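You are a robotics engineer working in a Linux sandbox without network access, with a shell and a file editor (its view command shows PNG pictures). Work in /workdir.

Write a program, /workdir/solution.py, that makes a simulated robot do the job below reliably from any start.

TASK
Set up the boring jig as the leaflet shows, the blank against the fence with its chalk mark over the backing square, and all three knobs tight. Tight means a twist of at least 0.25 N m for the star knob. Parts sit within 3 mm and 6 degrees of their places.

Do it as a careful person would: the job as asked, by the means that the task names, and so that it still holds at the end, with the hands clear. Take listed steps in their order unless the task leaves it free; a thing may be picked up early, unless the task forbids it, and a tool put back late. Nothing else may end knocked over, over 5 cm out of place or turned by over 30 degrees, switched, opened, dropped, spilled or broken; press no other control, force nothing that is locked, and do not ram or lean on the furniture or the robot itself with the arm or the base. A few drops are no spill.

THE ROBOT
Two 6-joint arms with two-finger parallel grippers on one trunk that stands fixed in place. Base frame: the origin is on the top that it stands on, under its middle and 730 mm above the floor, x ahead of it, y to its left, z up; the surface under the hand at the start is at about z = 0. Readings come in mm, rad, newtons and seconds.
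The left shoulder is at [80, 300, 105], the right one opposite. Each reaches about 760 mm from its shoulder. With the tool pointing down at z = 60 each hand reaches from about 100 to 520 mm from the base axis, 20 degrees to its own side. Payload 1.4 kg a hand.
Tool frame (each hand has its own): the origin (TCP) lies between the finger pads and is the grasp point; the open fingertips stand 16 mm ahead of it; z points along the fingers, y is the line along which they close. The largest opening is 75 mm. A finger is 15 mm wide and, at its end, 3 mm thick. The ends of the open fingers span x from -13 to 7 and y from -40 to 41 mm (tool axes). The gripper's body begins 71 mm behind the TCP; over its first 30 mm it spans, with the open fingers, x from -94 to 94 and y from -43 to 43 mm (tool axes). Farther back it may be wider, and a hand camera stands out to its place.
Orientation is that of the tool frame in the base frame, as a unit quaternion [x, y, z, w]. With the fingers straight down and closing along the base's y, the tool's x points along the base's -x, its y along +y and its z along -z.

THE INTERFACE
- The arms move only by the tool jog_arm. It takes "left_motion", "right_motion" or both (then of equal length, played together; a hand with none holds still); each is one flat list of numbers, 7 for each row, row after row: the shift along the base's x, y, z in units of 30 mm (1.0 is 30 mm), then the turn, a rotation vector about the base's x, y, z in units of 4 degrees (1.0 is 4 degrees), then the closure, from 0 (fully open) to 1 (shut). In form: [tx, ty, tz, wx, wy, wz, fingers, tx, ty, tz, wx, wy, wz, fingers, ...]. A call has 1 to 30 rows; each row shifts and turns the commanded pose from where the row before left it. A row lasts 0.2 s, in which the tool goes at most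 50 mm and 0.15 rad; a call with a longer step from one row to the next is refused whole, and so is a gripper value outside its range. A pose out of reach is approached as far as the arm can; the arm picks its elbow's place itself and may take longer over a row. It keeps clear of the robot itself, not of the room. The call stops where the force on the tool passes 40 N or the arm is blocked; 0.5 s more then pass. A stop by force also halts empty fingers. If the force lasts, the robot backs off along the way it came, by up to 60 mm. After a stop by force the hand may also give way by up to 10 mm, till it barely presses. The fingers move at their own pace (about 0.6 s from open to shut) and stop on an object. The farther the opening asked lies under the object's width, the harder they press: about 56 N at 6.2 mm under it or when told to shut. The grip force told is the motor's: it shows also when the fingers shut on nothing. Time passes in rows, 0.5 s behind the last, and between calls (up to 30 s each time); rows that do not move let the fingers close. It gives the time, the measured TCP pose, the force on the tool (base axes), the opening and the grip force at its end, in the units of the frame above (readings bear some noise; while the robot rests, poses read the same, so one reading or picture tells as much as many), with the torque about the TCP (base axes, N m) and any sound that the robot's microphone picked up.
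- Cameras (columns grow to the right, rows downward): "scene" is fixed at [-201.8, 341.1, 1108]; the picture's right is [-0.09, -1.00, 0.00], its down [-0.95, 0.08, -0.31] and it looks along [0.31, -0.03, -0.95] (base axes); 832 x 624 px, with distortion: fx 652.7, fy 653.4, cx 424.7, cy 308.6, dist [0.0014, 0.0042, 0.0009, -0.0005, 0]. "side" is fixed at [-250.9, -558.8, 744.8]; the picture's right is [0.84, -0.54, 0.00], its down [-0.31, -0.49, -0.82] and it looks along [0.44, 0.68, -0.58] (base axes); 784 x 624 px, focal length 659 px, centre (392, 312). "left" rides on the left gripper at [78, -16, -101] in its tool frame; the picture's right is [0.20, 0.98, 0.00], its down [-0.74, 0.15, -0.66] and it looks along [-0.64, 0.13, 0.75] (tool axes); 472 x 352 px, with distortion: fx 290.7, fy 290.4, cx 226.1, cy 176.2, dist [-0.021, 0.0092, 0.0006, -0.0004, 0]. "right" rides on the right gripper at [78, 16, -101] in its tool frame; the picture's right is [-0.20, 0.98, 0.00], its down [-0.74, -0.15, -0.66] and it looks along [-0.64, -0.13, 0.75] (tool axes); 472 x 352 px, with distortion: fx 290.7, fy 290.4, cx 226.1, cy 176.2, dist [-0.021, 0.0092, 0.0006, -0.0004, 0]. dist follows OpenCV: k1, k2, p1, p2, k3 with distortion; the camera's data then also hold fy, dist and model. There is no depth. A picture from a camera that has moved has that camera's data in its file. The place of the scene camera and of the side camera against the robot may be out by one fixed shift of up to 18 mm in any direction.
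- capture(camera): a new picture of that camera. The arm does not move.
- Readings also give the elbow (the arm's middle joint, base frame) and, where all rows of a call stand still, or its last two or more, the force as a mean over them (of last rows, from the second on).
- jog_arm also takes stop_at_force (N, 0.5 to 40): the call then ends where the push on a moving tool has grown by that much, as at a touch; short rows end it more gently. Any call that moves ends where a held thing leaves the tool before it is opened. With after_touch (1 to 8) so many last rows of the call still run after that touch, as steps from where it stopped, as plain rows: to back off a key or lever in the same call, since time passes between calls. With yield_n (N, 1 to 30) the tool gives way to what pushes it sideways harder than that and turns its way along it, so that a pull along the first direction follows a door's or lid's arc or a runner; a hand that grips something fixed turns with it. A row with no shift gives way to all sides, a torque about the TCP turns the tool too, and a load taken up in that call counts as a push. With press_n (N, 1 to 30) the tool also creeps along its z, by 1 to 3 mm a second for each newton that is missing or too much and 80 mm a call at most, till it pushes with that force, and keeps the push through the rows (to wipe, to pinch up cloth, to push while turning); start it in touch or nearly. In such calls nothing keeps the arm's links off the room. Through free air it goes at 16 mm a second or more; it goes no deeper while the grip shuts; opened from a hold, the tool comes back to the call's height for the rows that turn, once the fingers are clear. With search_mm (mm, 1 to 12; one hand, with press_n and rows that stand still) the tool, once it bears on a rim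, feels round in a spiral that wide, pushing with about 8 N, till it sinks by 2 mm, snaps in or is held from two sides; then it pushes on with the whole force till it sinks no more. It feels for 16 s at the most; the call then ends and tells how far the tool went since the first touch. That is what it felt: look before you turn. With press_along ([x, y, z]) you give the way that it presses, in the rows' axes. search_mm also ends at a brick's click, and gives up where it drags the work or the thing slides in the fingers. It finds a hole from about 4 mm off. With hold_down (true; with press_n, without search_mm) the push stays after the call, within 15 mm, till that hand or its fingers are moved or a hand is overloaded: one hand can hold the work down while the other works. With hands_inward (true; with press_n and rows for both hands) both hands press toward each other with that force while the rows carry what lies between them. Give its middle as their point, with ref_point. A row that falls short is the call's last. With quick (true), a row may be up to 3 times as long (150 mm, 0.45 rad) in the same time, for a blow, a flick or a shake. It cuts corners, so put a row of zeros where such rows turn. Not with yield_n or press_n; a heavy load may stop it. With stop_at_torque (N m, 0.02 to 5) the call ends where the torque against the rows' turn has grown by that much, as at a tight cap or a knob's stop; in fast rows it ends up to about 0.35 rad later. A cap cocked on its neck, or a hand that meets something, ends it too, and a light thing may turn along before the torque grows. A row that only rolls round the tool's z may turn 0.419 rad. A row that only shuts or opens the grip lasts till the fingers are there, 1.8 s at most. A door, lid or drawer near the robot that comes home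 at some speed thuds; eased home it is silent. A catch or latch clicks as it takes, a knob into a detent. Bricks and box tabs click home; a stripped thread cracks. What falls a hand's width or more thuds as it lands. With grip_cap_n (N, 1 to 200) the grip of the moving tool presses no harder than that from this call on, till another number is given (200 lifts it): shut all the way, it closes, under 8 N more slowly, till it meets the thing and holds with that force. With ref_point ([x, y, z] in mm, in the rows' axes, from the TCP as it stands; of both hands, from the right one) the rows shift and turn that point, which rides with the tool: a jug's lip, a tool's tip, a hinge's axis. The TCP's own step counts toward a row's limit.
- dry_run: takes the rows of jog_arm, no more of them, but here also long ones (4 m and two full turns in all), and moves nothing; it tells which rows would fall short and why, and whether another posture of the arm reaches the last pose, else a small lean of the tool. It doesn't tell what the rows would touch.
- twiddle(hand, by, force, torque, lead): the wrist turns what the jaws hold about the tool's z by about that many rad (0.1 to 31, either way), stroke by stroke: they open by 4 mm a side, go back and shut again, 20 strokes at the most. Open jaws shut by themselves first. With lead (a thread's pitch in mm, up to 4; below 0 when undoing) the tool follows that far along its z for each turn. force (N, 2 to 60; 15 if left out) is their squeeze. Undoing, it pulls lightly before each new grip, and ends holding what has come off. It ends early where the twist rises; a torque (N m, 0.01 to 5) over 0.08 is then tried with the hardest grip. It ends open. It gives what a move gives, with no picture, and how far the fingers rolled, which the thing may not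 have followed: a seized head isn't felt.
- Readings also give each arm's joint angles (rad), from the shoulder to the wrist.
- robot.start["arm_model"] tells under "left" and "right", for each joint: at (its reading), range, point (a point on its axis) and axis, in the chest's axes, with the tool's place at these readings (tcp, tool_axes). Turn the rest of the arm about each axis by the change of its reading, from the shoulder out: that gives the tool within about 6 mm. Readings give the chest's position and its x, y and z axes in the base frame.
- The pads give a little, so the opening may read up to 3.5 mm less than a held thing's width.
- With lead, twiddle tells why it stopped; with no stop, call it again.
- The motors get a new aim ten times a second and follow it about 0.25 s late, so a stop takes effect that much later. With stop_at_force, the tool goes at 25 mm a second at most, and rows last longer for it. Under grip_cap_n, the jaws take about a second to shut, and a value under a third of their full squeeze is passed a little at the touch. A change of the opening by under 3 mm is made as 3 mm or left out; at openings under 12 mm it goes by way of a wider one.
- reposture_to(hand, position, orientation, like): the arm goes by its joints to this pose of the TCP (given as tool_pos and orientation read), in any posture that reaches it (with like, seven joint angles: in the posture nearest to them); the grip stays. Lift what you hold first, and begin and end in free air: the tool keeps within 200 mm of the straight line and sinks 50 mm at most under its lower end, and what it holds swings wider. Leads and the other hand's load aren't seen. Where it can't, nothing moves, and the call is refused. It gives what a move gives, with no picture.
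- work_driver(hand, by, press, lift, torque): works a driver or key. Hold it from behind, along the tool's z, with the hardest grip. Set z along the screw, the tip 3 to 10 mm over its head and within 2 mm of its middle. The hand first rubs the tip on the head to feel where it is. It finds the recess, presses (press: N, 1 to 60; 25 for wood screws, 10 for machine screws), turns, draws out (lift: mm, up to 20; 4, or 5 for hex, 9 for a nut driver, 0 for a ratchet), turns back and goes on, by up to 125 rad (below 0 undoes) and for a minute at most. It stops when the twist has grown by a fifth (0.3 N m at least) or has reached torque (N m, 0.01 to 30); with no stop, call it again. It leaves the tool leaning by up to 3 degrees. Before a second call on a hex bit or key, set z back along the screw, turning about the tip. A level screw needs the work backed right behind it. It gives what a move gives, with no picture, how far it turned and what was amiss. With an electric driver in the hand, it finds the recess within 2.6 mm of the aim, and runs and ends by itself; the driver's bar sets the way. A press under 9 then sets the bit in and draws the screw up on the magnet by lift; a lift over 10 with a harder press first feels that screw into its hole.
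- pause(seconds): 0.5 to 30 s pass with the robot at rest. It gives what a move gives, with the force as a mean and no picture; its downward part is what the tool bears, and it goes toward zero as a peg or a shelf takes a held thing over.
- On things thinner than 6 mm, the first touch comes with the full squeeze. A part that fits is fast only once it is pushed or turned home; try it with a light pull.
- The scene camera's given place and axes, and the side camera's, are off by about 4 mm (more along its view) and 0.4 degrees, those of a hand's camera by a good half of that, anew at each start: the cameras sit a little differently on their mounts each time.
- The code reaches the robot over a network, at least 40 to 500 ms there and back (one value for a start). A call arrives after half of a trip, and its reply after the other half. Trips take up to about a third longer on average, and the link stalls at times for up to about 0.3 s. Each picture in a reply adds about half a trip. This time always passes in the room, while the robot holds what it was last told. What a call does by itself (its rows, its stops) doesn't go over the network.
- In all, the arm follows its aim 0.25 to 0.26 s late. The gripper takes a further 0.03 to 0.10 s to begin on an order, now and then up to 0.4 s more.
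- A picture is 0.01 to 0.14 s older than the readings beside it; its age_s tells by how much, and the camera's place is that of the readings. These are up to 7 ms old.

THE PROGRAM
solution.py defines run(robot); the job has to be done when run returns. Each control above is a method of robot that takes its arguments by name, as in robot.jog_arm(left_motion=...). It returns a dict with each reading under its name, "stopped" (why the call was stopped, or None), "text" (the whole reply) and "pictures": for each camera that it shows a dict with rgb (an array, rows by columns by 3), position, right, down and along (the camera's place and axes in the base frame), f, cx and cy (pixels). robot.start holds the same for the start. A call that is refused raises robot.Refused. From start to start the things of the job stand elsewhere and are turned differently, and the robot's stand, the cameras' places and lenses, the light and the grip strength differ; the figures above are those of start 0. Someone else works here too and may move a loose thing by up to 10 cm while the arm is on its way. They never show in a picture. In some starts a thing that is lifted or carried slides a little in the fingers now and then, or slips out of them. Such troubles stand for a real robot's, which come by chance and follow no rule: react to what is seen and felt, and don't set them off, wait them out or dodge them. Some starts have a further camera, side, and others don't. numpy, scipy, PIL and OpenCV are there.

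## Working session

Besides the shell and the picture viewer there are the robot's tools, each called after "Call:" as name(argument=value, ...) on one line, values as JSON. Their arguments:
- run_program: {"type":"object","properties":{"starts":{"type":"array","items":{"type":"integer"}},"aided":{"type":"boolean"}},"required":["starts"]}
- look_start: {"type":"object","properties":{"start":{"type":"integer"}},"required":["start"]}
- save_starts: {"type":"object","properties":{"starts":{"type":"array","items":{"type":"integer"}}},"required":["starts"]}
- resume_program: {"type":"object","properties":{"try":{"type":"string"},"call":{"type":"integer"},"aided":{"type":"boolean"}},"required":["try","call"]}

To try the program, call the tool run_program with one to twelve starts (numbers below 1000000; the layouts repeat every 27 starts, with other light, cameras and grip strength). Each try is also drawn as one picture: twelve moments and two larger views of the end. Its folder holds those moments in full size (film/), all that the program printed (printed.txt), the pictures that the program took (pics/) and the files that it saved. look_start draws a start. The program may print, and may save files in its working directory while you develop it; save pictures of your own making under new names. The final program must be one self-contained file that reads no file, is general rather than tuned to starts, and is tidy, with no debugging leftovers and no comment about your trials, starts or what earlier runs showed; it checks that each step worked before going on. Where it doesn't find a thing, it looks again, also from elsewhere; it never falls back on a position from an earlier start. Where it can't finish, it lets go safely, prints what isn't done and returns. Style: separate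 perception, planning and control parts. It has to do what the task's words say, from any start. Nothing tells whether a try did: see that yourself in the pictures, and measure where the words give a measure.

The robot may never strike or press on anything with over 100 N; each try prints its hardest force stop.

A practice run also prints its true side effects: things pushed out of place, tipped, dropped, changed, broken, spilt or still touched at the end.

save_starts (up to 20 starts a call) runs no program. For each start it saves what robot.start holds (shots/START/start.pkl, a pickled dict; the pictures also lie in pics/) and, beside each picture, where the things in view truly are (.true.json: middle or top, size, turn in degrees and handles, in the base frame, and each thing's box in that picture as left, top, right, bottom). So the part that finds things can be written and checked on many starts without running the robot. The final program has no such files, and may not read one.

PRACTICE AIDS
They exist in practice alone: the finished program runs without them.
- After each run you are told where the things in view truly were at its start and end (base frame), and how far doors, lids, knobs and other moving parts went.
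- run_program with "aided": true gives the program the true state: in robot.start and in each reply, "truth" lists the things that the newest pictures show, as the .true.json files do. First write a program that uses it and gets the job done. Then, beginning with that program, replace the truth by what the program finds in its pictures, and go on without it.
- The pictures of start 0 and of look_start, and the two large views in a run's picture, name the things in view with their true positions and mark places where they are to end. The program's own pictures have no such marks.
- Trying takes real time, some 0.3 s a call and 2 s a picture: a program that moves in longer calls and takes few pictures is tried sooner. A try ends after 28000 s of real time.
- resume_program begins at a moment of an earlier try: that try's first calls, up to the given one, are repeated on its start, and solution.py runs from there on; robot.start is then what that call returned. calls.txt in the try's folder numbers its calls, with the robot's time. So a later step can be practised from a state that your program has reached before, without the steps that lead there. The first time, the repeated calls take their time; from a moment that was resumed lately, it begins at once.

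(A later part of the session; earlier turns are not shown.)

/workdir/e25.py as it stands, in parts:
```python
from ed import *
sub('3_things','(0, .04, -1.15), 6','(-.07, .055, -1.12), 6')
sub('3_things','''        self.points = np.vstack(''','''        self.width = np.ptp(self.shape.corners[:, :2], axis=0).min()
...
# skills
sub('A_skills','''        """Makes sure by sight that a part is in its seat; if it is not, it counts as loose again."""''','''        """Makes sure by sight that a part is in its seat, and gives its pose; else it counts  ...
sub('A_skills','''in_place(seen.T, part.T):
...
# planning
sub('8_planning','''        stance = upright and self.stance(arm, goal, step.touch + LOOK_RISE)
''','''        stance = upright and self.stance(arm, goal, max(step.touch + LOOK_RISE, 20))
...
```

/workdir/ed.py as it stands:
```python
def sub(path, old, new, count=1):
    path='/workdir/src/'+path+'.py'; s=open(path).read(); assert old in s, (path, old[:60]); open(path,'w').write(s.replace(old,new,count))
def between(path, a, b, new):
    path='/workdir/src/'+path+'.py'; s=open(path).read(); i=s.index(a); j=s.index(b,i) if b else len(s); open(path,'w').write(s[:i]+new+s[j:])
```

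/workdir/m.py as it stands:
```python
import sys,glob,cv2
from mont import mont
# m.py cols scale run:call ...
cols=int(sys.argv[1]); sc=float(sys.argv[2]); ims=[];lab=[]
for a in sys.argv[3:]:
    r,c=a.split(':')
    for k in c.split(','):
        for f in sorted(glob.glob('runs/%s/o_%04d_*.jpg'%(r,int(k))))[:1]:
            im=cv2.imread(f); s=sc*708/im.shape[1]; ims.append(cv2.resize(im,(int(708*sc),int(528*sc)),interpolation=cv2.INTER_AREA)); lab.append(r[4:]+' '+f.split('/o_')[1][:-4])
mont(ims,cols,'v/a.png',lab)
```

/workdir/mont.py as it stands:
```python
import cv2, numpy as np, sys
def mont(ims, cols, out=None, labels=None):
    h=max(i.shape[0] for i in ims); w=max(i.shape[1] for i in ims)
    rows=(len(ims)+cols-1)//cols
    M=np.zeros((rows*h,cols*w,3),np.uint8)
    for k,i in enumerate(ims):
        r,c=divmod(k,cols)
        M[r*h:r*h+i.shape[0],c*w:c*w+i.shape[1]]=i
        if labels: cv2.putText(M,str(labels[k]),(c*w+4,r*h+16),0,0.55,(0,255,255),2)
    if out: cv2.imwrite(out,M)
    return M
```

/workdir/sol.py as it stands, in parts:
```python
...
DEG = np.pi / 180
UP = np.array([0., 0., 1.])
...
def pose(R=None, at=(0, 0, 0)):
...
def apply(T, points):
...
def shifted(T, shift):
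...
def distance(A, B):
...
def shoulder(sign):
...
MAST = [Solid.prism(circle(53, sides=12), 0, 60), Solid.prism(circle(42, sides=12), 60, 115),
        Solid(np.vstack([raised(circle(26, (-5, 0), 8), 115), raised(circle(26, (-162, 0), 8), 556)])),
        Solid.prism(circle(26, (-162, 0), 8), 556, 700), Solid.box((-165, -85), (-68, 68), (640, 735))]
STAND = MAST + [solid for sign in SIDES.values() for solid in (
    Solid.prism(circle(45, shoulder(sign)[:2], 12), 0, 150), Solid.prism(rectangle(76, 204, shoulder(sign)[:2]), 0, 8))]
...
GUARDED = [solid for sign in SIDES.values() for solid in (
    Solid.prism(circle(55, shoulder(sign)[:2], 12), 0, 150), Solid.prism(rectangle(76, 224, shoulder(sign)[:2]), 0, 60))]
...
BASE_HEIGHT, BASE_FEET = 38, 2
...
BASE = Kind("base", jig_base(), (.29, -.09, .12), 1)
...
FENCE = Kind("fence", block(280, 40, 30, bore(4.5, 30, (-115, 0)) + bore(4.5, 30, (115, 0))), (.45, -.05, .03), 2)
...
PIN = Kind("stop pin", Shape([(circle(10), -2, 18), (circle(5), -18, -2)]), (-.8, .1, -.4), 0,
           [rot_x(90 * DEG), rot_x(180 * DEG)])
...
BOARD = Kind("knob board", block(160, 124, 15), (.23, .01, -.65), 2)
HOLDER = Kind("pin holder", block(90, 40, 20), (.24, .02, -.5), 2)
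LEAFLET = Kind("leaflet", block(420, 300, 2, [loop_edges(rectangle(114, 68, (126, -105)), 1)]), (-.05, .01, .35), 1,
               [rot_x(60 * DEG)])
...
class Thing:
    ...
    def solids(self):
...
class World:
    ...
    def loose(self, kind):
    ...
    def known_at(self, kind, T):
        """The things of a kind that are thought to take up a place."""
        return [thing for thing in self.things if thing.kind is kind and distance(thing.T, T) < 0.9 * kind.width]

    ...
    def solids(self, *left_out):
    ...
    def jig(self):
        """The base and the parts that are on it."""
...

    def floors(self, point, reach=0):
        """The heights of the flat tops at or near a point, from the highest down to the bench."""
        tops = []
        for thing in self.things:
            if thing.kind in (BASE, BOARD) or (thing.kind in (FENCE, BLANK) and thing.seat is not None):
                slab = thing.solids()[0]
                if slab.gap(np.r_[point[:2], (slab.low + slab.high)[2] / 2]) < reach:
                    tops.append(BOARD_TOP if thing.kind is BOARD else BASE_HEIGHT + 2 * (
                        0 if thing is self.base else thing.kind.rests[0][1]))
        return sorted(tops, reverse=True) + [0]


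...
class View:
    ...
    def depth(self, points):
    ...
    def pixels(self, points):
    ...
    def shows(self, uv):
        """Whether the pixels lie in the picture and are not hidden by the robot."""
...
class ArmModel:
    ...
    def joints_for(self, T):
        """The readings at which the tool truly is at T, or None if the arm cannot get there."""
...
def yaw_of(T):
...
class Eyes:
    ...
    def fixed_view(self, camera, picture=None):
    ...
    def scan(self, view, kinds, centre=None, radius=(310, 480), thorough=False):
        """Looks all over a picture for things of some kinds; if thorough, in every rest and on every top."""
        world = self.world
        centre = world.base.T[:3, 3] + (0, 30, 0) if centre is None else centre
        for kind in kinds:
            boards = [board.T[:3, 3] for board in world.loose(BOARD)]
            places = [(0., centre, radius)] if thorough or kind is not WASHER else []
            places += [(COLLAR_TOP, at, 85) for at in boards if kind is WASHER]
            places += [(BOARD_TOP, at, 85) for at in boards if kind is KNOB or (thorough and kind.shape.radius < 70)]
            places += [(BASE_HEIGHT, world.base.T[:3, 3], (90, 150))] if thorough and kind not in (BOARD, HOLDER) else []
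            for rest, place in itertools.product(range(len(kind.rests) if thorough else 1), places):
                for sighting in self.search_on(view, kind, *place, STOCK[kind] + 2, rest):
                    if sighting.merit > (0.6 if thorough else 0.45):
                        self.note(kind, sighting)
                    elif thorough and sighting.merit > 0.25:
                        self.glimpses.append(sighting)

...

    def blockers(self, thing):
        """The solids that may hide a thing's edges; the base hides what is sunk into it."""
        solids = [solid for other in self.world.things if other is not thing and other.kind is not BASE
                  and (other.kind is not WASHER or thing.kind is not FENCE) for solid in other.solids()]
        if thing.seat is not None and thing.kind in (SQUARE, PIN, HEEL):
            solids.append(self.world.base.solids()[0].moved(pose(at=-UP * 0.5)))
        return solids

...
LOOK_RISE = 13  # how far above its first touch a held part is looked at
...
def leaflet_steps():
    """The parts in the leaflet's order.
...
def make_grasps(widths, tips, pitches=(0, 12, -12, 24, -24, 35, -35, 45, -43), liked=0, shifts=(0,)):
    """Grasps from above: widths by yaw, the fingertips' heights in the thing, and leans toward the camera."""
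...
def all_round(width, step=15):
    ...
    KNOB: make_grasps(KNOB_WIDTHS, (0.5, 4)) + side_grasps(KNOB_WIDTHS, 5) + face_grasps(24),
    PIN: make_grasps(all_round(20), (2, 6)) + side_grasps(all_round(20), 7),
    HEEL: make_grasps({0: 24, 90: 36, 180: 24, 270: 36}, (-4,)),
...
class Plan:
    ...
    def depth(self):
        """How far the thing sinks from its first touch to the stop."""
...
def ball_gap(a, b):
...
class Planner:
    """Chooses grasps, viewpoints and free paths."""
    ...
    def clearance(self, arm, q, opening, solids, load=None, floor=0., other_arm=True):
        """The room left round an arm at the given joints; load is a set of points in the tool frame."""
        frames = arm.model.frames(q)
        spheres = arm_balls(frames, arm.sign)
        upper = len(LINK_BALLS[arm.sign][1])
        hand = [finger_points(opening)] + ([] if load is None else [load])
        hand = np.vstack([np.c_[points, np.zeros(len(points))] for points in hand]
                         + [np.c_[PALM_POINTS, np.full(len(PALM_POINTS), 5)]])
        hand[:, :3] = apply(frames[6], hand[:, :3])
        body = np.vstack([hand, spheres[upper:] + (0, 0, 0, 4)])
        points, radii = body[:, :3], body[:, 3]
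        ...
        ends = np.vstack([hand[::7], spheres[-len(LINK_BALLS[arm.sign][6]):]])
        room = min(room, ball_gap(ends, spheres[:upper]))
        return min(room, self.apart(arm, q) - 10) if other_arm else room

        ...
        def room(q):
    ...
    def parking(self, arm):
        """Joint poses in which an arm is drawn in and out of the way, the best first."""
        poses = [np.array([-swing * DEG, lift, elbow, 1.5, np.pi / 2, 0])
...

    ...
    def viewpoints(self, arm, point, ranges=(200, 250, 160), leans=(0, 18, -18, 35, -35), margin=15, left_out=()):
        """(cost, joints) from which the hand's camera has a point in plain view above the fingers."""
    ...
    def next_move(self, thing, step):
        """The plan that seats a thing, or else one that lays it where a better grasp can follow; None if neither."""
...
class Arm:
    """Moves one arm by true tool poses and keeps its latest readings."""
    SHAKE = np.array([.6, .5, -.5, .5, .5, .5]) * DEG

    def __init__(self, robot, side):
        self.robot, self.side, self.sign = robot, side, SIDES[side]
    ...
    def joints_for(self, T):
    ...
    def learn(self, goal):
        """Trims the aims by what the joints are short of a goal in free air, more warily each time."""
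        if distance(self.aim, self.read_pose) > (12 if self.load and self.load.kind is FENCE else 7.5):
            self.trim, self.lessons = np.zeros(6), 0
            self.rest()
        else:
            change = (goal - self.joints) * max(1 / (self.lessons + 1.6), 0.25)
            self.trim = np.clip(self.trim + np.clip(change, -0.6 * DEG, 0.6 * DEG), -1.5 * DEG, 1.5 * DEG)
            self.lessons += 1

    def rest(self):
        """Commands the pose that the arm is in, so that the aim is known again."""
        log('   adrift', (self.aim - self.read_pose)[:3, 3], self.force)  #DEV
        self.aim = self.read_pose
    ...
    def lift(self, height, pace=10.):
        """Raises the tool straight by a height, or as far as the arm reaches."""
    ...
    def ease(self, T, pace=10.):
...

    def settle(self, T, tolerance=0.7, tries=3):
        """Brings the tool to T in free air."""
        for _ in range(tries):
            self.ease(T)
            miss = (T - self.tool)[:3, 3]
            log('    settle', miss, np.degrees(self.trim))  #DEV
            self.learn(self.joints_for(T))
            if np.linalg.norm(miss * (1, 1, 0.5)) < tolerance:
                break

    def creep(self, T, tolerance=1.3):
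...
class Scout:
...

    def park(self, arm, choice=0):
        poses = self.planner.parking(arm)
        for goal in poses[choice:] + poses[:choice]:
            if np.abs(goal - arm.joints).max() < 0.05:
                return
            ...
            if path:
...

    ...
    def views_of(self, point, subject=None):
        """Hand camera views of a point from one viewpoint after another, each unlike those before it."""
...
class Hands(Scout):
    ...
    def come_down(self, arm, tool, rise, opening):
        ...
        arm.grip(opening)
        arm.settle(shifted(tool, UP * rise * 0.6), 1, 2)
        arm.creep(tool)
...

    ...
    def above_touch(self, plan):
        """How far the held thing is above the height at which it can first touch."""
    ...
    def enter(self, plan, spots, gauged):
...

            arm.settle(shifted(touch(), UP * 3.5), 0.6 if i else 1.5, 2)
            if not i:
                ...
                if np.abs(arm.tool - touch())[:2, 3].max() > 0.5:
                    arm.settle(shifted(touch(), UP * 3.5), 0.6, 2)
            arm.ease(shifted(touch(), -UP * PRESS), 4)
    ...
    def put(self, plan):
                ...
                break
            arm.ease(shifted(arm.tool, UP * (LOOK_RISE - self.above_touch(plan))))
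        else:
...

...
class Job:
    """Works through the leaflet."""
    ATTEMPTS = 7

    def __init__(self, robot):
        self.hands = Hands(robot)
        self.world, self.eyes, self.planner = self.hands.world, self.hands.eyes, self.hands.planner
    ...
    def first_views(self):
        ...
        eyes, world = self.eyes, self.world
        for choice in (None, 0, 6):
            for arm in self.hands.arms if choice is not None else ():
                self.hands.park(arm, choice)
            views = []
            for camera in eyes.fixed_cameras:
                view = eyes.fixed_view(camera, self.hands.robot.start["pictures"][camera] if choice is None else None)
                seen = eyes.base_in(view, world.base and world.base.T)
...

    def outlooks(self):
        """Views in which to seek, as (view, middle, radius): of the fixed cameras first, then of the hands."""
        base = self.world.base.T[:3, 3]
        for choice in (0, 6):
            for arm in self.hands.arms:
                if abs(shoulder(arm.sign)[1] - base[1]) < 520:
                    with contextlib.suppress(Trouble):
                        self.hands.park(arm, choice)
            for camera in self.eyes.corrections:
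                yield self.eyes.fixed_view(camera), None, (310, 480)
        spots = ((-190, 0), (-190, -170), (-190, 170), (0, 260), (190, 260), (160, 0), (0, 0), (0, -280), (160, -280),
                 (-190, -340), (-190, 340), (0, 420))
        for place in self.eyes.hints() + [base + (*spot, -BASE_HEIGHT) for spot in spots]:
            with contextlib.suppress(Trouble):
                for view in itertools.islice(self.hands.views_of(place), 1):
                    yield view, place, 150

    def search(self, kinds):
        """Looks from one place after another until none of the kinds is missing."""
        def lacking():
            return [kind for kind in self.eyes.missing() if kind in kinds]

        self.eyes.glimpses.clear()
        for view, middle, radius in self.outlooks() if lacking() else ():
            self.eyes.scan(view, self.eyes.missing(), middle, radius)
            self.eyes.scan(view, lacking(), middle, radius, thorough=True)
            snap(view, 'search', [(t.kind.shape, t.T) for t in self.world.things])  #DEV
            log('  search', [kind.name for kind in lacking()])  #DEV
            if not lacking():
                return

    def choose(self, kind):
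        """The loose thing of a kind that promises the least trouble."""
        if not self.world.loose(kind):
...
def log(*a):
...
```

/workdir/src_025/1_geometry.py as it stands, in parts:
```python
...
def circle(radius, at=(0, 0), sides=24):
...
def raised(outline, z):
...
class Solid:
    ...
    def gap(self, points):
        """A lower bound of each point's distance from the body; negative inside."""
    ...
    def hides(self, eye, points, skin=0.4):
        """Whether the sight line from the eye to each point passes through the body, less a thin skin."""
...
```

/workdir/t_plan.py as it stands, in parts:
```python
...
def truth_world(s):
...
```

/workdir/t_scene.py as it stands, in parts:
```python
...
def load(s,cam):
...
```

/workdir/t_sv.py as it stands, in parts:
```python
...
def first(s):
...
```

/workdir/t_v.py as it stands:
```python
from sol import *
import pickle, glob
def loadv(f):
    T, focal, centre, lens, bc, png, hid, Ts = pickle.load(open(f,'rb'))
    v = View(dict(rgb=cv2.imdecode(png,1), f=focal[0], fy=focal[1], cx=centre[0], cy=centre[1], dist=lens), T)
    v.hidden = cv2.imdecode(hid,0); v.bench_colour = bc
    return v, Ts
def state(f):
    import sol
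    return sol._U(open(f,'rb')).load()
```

```bash
cd /workdir && cat > t_rng.py <<'E'
from t_plan import *
R=[]
for s in range(27):
    arms,w=truth_world(s); b=w.base.T[:3,3]
    for t in w.things:
        if t.kind not in (BASE,LEAFLET): R.append((*t.T[:2,3],*(t.T[:2,3]-b[:2])))
R=np.array(R);print(R.min(0),R.max(0))
E
python3 t_rng.py 2>&1 | tail -3
python3 - <<'E'
import sys; sys.path.insert(0,'/workdir')
from ed import *
sub('9_arm','''        """Trims the aims by what the joints are short of a goal in free air, more warily each time."""
        if distance(self.aim, self.read_pose) > (12 if self.load and self.load.kind is FENCE else 7.5):
            self.trim, self.lessons = np.zeros(6), 0
            self.rest()
        else:
            change = (goal - self.joints) * max(1 / (self.lessons + 1.6), 0.25)
            self.trim = np.clip(self.trim + np.clip(change, -0.6 * DEG, 0.6 * DEG), -1.5 * DEG, 1.5 * DEG)
            self.lessons += 1
''','''        """Trims the aims by what the joints are short of a goal in free air, more warily each time.

        More than sag and friction can account for means that the robot's aim is no longer the one noted here.
        """
        change = (goal - self.joints) * max(1 / (self.lessons + 1.6), 0.25)
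        self.trim = self.trim + np.clip(change, -0.6 * DEG, 0.6 * DEG)
        self.lessons += 1
        sag = 12 if self.load and self.load.kind is FENCE else 7.5
        if distance(self.aim, self.read_pose) > sag or (np.abs(self.trim) > self.MOST_TRIM).any():
            self.trim, self.lessons = np.zeros(6), 0
            self.rest()
''')
sub('9_arm','''    SHAKE = np.array([.6, .5, -.5, .5, .5, .5]) * DEG
''','''    SHAKE = np.array([.6, .5, -.5, .5, .5, .5]) * DEG
    MOST_TRIM = np.array([1.2, 1.4, 1.4, 1.4, 1.2, 2]) * DEG
''')
sub('9_arm','''        for _ in range(tries):
            self.ease(T)
            miss = (T - self.tool)[:3, 3]
            log('    settle', miss, np.degrees(self.trim))  #DEV
            self.learn(self.joints_for(T))
            if np.linalg.norm(miss * (1, 1, 0.5)) < tolerance:
                break
''','''        for attempt in range(1, 5):
            self.ease(T)
            miss = (T - self.tool)[:3, 3]
            log('    settle', miss, np.degrees(self.trim))  #DEV
            self.learn(self.joints_for(T))
            if self.lessons and (np.linalg.norm(miss * (1, 1, 0.5)) < tolerance or min(attempt, self.lessons) > 1):
                break
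''')
sub('9_arm','def settle(self, T, tolerance=0.7, tries=3):','def settle(self, T, tolerance):')
sub('A_skills','arm.settle(shifted(tool, UP * rise * 0.6), 1, 2)','arm.settle(shifted(tool, UP * rise * 0.6), 1)')
sub('A_skills','0.6 if i else 1.5, 2)','0.6 if i else 1.5)')
sub('A_skills','UP * 3.5), 0.6, 2)','UP * 3.5), 0.6)')
sub('A_skills','arm.ease(shifted(arm.tool, UP * (LOOK_RISE - self.above_touch(plan))))','arm.lift(LOOK_RISE - self.above_touch(plan))')
sub('8_planning','room = min(room, ball_gap(ends, spheres[:upper]))','room = min(room, ball_gap(ends, spheres[:upper]) + 12)  # the balls are roomy')
sub('8_planning','make_grasps(all_round(20), (2, 6))','make_grasps(all_round(20), (2, 6, 9))')
sub('3_things','distance(thing.T, T) < 0.9 * kind.width]','distance(thing.T, T) < max(0.9 * kind.width, 30)]')
E
grep -n "settle(" src/*.py
```

```text
[  -4. -428. -271. -404.] [517. 798. 253. 402.]
src/9_arm.py:182:    def settle(self, T, tolerance):
src/A_skills.py:157:        arm.settle(shifted(tool, UP * rise * 0.6), 1)
src/A_skills.py:250:            arm.settle(shifted(touch(), UP * 3.5), 0.6 if i else 1.5)
src/A_skills.py:254:                    arm.settle(shifted(touch(), UP * 3.5), 0.6)
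```

```bash
cd /workdir && python3 - <<'E'
import sys; sys.path.insert(0,'/workdir')
from ed import *
sub('7_eyes','''    def blockers(self, thing):''','''    def unseen(self, view, places):
        """Of some places on the bench, those at which a small thing would not show whole in a view."""
        probes = (places[:, None] + np.array([(0, 0, 36), *raised(circle(15, sides=4), 1)])).reshape(-1, 3)
        shown = view.shows(view.pixels(probes)) & (view.depth(probes) > 50)
        for thing in self.world.things:
            if thing.kind.shape.radius > 60:
                shown &= ~thing.solids()[0].hides(view.eye, probes)
        return places[~shown.reshape(-1, 5).all(1)]

    def blockers(self, thing):''')
sub('3_things','''    def floors(self, point, reach=0):''','''    def bare_places(self):
        """Places all over the bench about the base at which a small thing would have room."""
        grid = np.stack(np.meshgrid(np.arange(-290, 300, 25.), np.arange(-440, 450, 25.), [5.]), -1).reshape(-1, 3)
        grid[:, :2] += self.base.T[:2, 3]
        gaps = np.min([solid.gap(grid) for solid in self.solids() + STAND], axis=0)
        return grid[(gaps > 12) & (grid[:, 0] > -20)] * (1, 1, 0)

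    def floors(self, point, reach=0):''')
between('B_job','    def outlooks(self):','    def search(self, kinds):','''    def outlooks(self):
        """Views in which to seek, as (view, middle, radius).

        The fixed cameras come first. Then the hands look at what was glimpsed, at what no view has shown yet, and all round.
        """
        base, blind = self.world.base.T[:3, 3], self.world.bare_places()
        for choice in (0, 6):
            for arm in self.hands.arms:
                if abs(shoulder(arm.sign)[1] - base[1]) < 520:
                    with contextlib.suppress(Trouble):
                        self.hands.park(arm, choice)
            for camera in self.eyes.corrections:
                view = self.eyes.fixed_view(camera)
                blind = self.eyes.unseen(view, blind)
                yield view, None, (310, 480)
        hints = self.eyes.hints()
        spots = [base + (*spot, -BASE_HEIGHT) for spot in self.SPOTS]
        for looks in itertools.count():
            crowding = (np.linalg.norm(blind[:, None] - blind, axis=2) < 70).sum(1)
            if not hints and len(blind) and looks < 14:
                place = blind[crowding.argmax()]
            elif hints or spots:
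                place = (hints or spots).pop(0)
            else:
                return
            blind = blind[np.linalg.norm(blind - place, axis=1) > 40]
            with contextlib.suppress(Trouble):
                for view in itertools.islice(self.hands.views_of(place), 1):
                    near = np.abs(blind - place).max(1) < 130
                    blind = np.vstack([blind[~near], self.eyes.unseen(view, blind[near])])
                    yield view, place, 150

''')
sub('B_job','''    ATTEMPTS = 7
''','''    ATTEMPTS = 7
    SPOTS = ((-190, 0), (-190, -170), (-190, 170), (0, 260), (190, 260), (160, 0), (0, 0), (0, -280), (160, -280),
             (-190, -340), (-190, 340), (0, 420))  # about the base
''')
sub('7_eyes','''            places += [(BASE_HEIGHT, world.base.T[:3, 3], (90, 150))] if thorough and kind not in (BOARD, HOLDER) else []
''','''            places += [(BASE_HEIGHT, world.base.T[:3, 3], (90, 150))] if thorough and kind not in (BOARD, HOLDER) else []
            places += [(world.floors(top.T[:3, 3])[0], top.T[:3, 3], (25, 140)) for top in world.jig()
                       if thorough and top.kind is FENCE and kind.shape.radius < 30]
''')
E
cat ed.py; python3 build.py offline; ls runs/025_start183/v_03[45]*; grep -n "def hides" -A22 src/1_geometry.py
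```

```text
def sub(path, old, new, count=1):
    path='/workdir/src/'+path+'.py'; s=open(path).read(); assert old in s, (path, old[:60]); open(path,'w').write(s.replace(old,new,count))
def between(path, a, b, new):
    path='/workdir/src/'+path+'.py'; s=open(path).read(); i=s.index(a); j=s.index(b,i) if b else len(s); open(path,'w').write(s[:i]+new+s[j:])
2857 lines
runs/025_start183/v_0342_search.pkl
runs/025_start183/v_0343_search.pkl
runs/025_start183/v_0344_search.pkl
runs/025_start183/v_0345_search.pkl
runs/025_start183/v_0347_search.pkl
runs/025_start183/v_0349_search.pkl
runs/025_start183/v_0351_search.pkl
runs/025_start183/v_0353_search.pkl
runs/025_start183/v_0355_search.pkl
runs/025_start183/v_0357_search.pkl
runs/025_start183/v_0359_search.pkl
130:    def hides(self, eye, points, skin=0.4):
131-        """Whether the sight line from the eye to each point passes through the body, less a thin skin."""
132-        start = self.planes[:, :3] @ eye + self.planes[:, 3] + skin
133-        rate = (points - eye) @ self.planes[:, :3].T
134-        crossing = -start / np.where(np.abs(rate) < 1e-9, 1e-9, rate)
135-        enter = np.where(rate < 0, crossing, 0).max(1)
136-        leave = np.where(rate >= 0, crossing, 1).min(1)
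137-        return np.maximum(enter, 0) < np.minimum(leave, 1)
138-
139-    def surface(self, spacing):
140-        """Points spread over the body's faces."""
141-        points = []
142-        for a, b, c in self.corners[ConvexHull(self.corners).simplices]:
143-            n = int(max(np.linalg.norm([b - a, c - a, c - b], axis=1)) / spacing * 2) + 1
144-            i, j = np.triu_indices(n + 1)
145-            points.append(a + np.outer(i, b - a) / n + np.outer(n - j, c - a) / n)
146-        points = np.vstack(points)
147-        keep = np.unique(np.round(points / spacing), axis=0, return_index=True)[1]
148-        return np.vstack([self.corners, points[keep]])
```

```bash
cd /workdir && cat > t_bl.py <<'E'
from t_v import *
import sys,time
d=state('runs/025_start183/state_0335.pkl'); h=d['hands']; w=h.world; e=h.eyes; pl=h.planner
blind=w.bare_places(); print(len(blind))
for n in (342,343,344,345):
    v,_=loadv('runs/025_start183/v_%04d_search.pkl'%n); blind=e.unseen(v,blind); print(len(blind))
print(blind[:,:2].astype(int).tolist())
for k in range(8):
    if not len(blind): break
    c=(np.linalg.norm(blind[:,None]-blind,axis=2)<70).sum(1); p=blind[c.argmax()]
    t0=time.time()
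    print(p,c.max(),[next(pl.viewpoints(a,p),(None,))[0] for a in h.arms],round(time.time()-t0,1))
    blind=blind[np.linalg.norm(blind-p,axis=1)>100]
E
python3 t_bl.py; python3 m.py 2 1 025_start183:342,343,344,345
```

```text
556
267
170
170
170
[[137, -290], [162, -290], [187, -290], [112, -265], [112, -240], [262, -240], [112, -215], [112, -190], [-12, -165], [12, -165], [37, -165], [62, -165], [87, -165], [162, -165], [187, -165], [212, -165], [-12, -140], [12, -140], [37, -140], [62, -140], [187, -140], [212, -140], [-12, -115], [12, -115], [212, -115], [537, -115], [562, -115], [-12, -90], [512, -90], [537, -90], [562, -90], [-12, -65], [12, -65], [512, -65], [537, -65], [562, -65], [512, -40], [537, -40], [562, -40], [62, -15], [512, -15], [537, -15], [562, -15], [87, 9], [387, 9], [512, 9], [537, 9], [562, 9], [62, 34], [87, 34], [387, 34], [512, 34], [537, 34], [562, 34], [37, 59], [62, 59], [87, 59], [112, 59], [387, 59], [512, 59], [537, 59], [562, 59], [-12, 84], [12, 84], [37, 84], [62, 84], [87, 84], [387, 84], [512, 84], [537, 84], [562, 84], [-12, 109], [12, 109], [37, 109], [62, 109], [87, 109], [387, 109], [512, 109], [537, 109], [562, 109], [-12, 134], [12, 134], [37, 134], [62, 134], [87, 134], [387, 134], [512, 134], [537, 134], [562, 134], [-12, 159], [12, 159], [37, 159], [62, 159], [87, 159], [387, 159], [512, 159], [537, 159], [562, 159], [12, 184], [37, 184], [62, 184], [87, 184], [387, 184], [512, 184], [537, 184], [562, 184], [112, 209], [387, 209], [512, 209], [537, 209], [562, 209], [112, 234], [387, 234], [512, 234], [537, 234], [562, 234], [112, 259], [387, 259], [512, 259], [537, 259], [562, 259], [387, 284], [512, 284], [537, 284], [562, 284], [137, 309], [512, 309], [537, 309], [562, 309], [112, 334], [137, 334], [487, 334], [512, 334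], [537, 334], [562, 334], [112, 359], [137, 359], [162, 359], [112, 384], [137, 384], [162, 384], [112, 409], [137, 409], [162, 409], [437, 409], [112, 434], [137, 434], [162, 434], [437, 434], [137, 459], [162, 459], [187, 459], [212, 459], [437, 459], [162, 484], [187, 484], [212, 484], [287, 484], [312, 484], [337, 484], [362, 484], [187, 509], [212, 509], [237, 509], [212, 534], [237, 534], [237, 559], [262, 559], [237, 584], [262, 584]]
[ 37.23 134.24   0.  ] 21 [np.float64(0.6773303572837268), None] 0.1
[537.23 -40.76   0.  ] 15 [np.float64(2.375304183701296), np.float64(2.0449475666179824)] 0.1
[537.23 134.24   0.  ] 15 [np.float64(1.9862095767832137), np.float64(2.348994195872345)] 0.1
[537.23 284.24   0.  ] 14 [np.float64(1.9991196323549347), None] 0.1
[137.23 384.24   0.  ] 14 [np.float64(0.6547842683279496), None] 0.1
[  12.23 -115.76    0.  ] 12 [np.float64(0.8066191700963501), np.float64(1.3135689290825205)] 0.1
[237.23 509.24   0.  ] 11 [np.float64(0.587490527208136), None] 0.0
[ 162.23 -165.76    0.  ] 6 [np.float64(0.9526751182492059), np.float64(0.48940049713286)] 0.1
```

View /workdir/v/a.png

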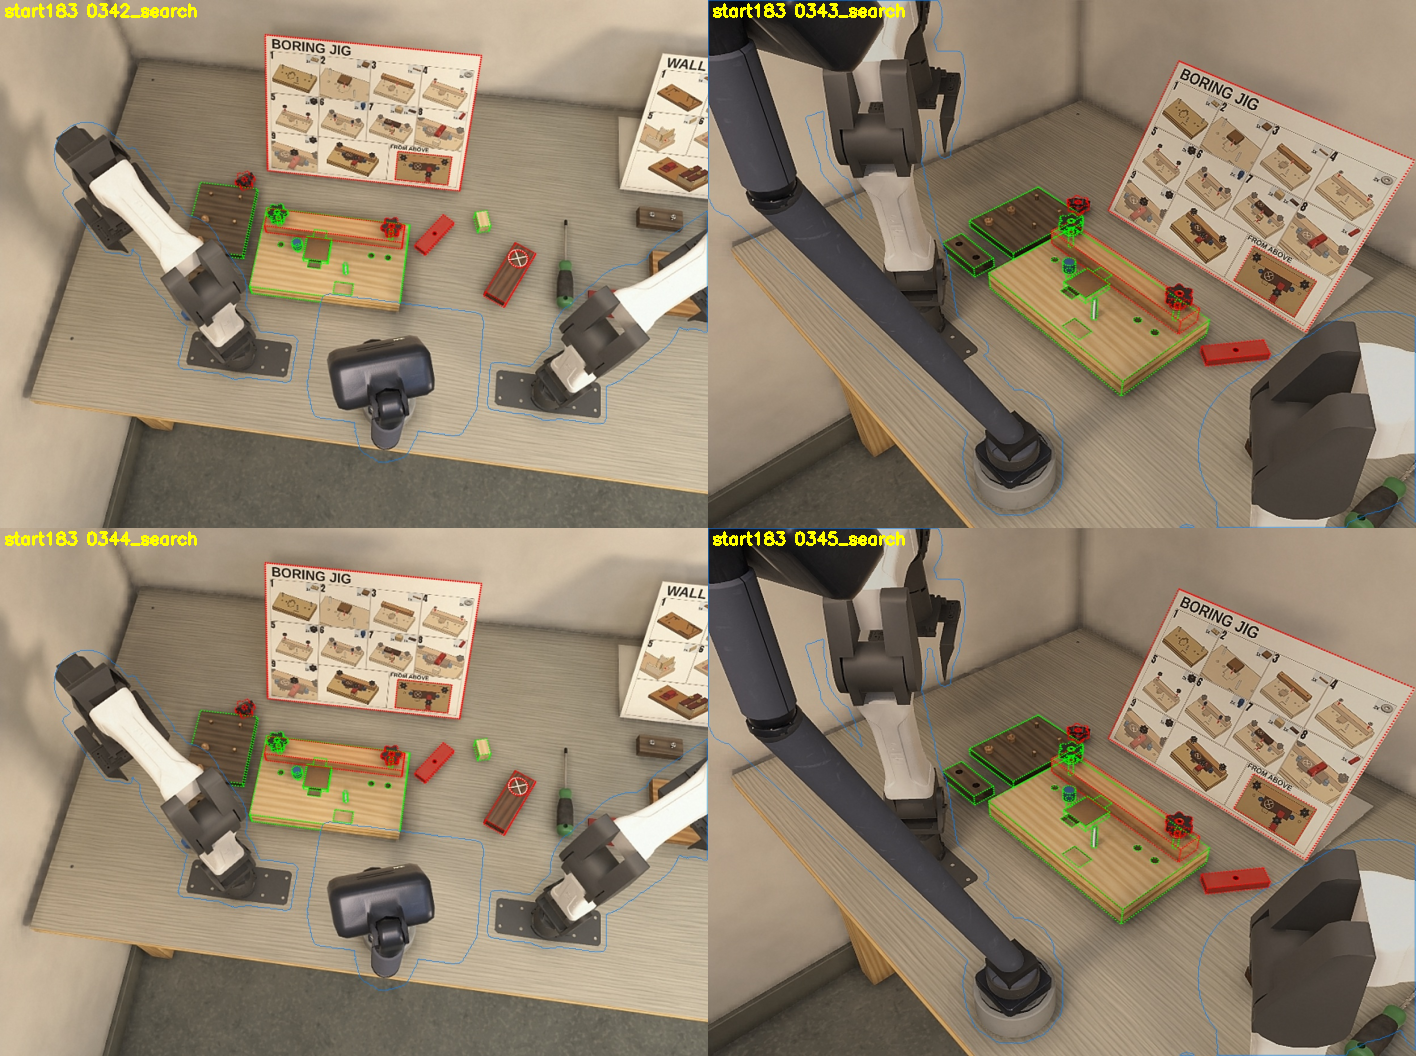

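```bash
cd /workdir && python3 - <<'E'
import sys; sys.path.insert(0,'/workdir')
from ed import *
sub('3_things','''        grid = np.stack(np.meshgrid(np.arange(-290, 300, 25.), np.arange(-440, 450, 25.), [5.]), -1).reshape(-1, 3)
        grid[:, :2] += self.base.T[:2, 3]
        gaps = np.min([solid.gap(grid) for solid in self.solids() + STAND], axis=0)
        return grid[(gaps > 12) & (grid[:, 0] > -20)] * (1, 1, 0)
''','''        grid = np.stack(np.meshgrid(np.arange(-290, 300, 25.), np.arange(-440, 450, 25.), [0.]), -1).reshape(-1, 3)
        grid[:, :2] += self.base.T[:2, 3]
        for solid in self.solids() + STAND:
            grid = grid[~solid.hides(self.base.T[:3, 3] + UP * 1e4, grid, skin=-12)]
        return grid[grid[:, 0] > -20]
''')
sub('A_skills','''    def park(self, arm, choice=0):
        poses = self.planner.parking(arm)
        for goal in poses[choice:] + poses[:choice]:
''','''    def park(self, arm, inward=False):
        """Draws an arm in and swings it as far outward, or inward, as there is room."""
        for goal in self.planner.parking(arm)[::-1 if inward else 1]:
''')
sub('B_job','''        for choice in (None, 0, 6):
            for arm in self.hands.arms if choice is not None else ():
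                self.hands.park(arm, choice)
''','''        for inward in (None, False, True):
            for arm in self.hands.arms if inward is not None else ():
                self.hands.park(arm, inward)
''')
sub('B_job','[camera] if choice is None else None)','[camera] if inward is None else None)')
sub('B_job','''        for choice in (0, 6):
''','''        for inward in (False, True):
''')
sub('B_job','self.hands.park(arm, choice)','self.hands.park(arm, inward)')
sub('8_planning','''        """Joint poses in which an arm is drawn in and out of the way, the best first."""''','''        """Joint poses in which an arm is drawn in and out of the way, from its own side toward the middle."""''')
E
python3 build.py offline; python3 t_bl.py | tail -8; cat > t_p6.py <<'E'
from t_v import *
import time
Arm.may_reach=lambda s,a,q,o: Planner([s],None).clearance(s,q,o,GUARDED+MAST,floor=-100,other_arm=False)>-3
d=state('runs/025_start181/state_0346.pkl'); h=d['hands']; pl=h.planner; w=h.world; st=leaflet_steps()[7]
print([(t.T[:3,3].round(),t.seat is None) for t in w.things if t.kind is PIN])
pin=w.loose(PIN)[0]
for xy in ((129,368),(133,368),(120,412),(125,360)):
    pin.T=pose(at=(*xy,18)); t0=time.time(); p=pl.next_move(pin,st)
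    print(xy,p and (p.arm.side,p.grasp.pitch,round(p.cost,1),p.step is st,p.opening,np.degrees(yaw_of(p.grasp.T)).round(),apply(p.grasp.T,(0,0,16.4))[2].round(1)),round(time.time()-t0,1))
E
python3 t_p6.py
```

```text
2858 lines
[ 37.23 134.24   0.  ] 21 [np.float64(0.6773303572837268), None] 0.2
[137.23 384.24   0.  ] 14 [np.float64(0.6547842683279496), None] 0.1
[  12.23 -115.76    0.  ] 12 [np.float64(0.8066191700963501), np.float64(1.3135689290825205)] 0.1
[237.23 509.24   0.  ] 11 [np.float64(0.587490527208136), None] 0.1
[ 162.23 -165.76    0.  ] 6 [np.float64(0.9526751182492059), np.float64(0.48940049713286)] 0.1
[87.23  9.24  0.  ] 5 [np.float64(1.4454113342794548), np.float64(1.7135610631632532)] 0.2
[387.23  59.24   0.  ] 5 [np.float64(0.8290877735724898), np.float64(2.130735400476513)] 0.1
[387.23 234.24   0.  ] 5 [np.float64(0.595696252312436), None] 0.1
[(array([129., 370.,  18.]), True), (array([290., 271.,  40.]), False)]
(129, 368) ('left', 0, np.float64(0.3), True, 35, np.float64(-90.0), np.float64(2.0)) 1.2
(133, 368) ('left', 0, np.float64(0.3), True, 35, np.float64(-90.0), np.float64(2.0)) 1.3
(120, 412) ('left', 0, np.float64(0.1), True, 35, np.float64(150.0), np.float64(2.0)) 1.5
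(125, 360) ('left', -24, np.float64(2.5), True, 35, np.float64(-105.0), np.float64(4.3)) 2.1
```

```bash
cd /workdir && python3 build.py && rm -rf src_030 && cp -r src src_030
```

```text
2858 lines
```

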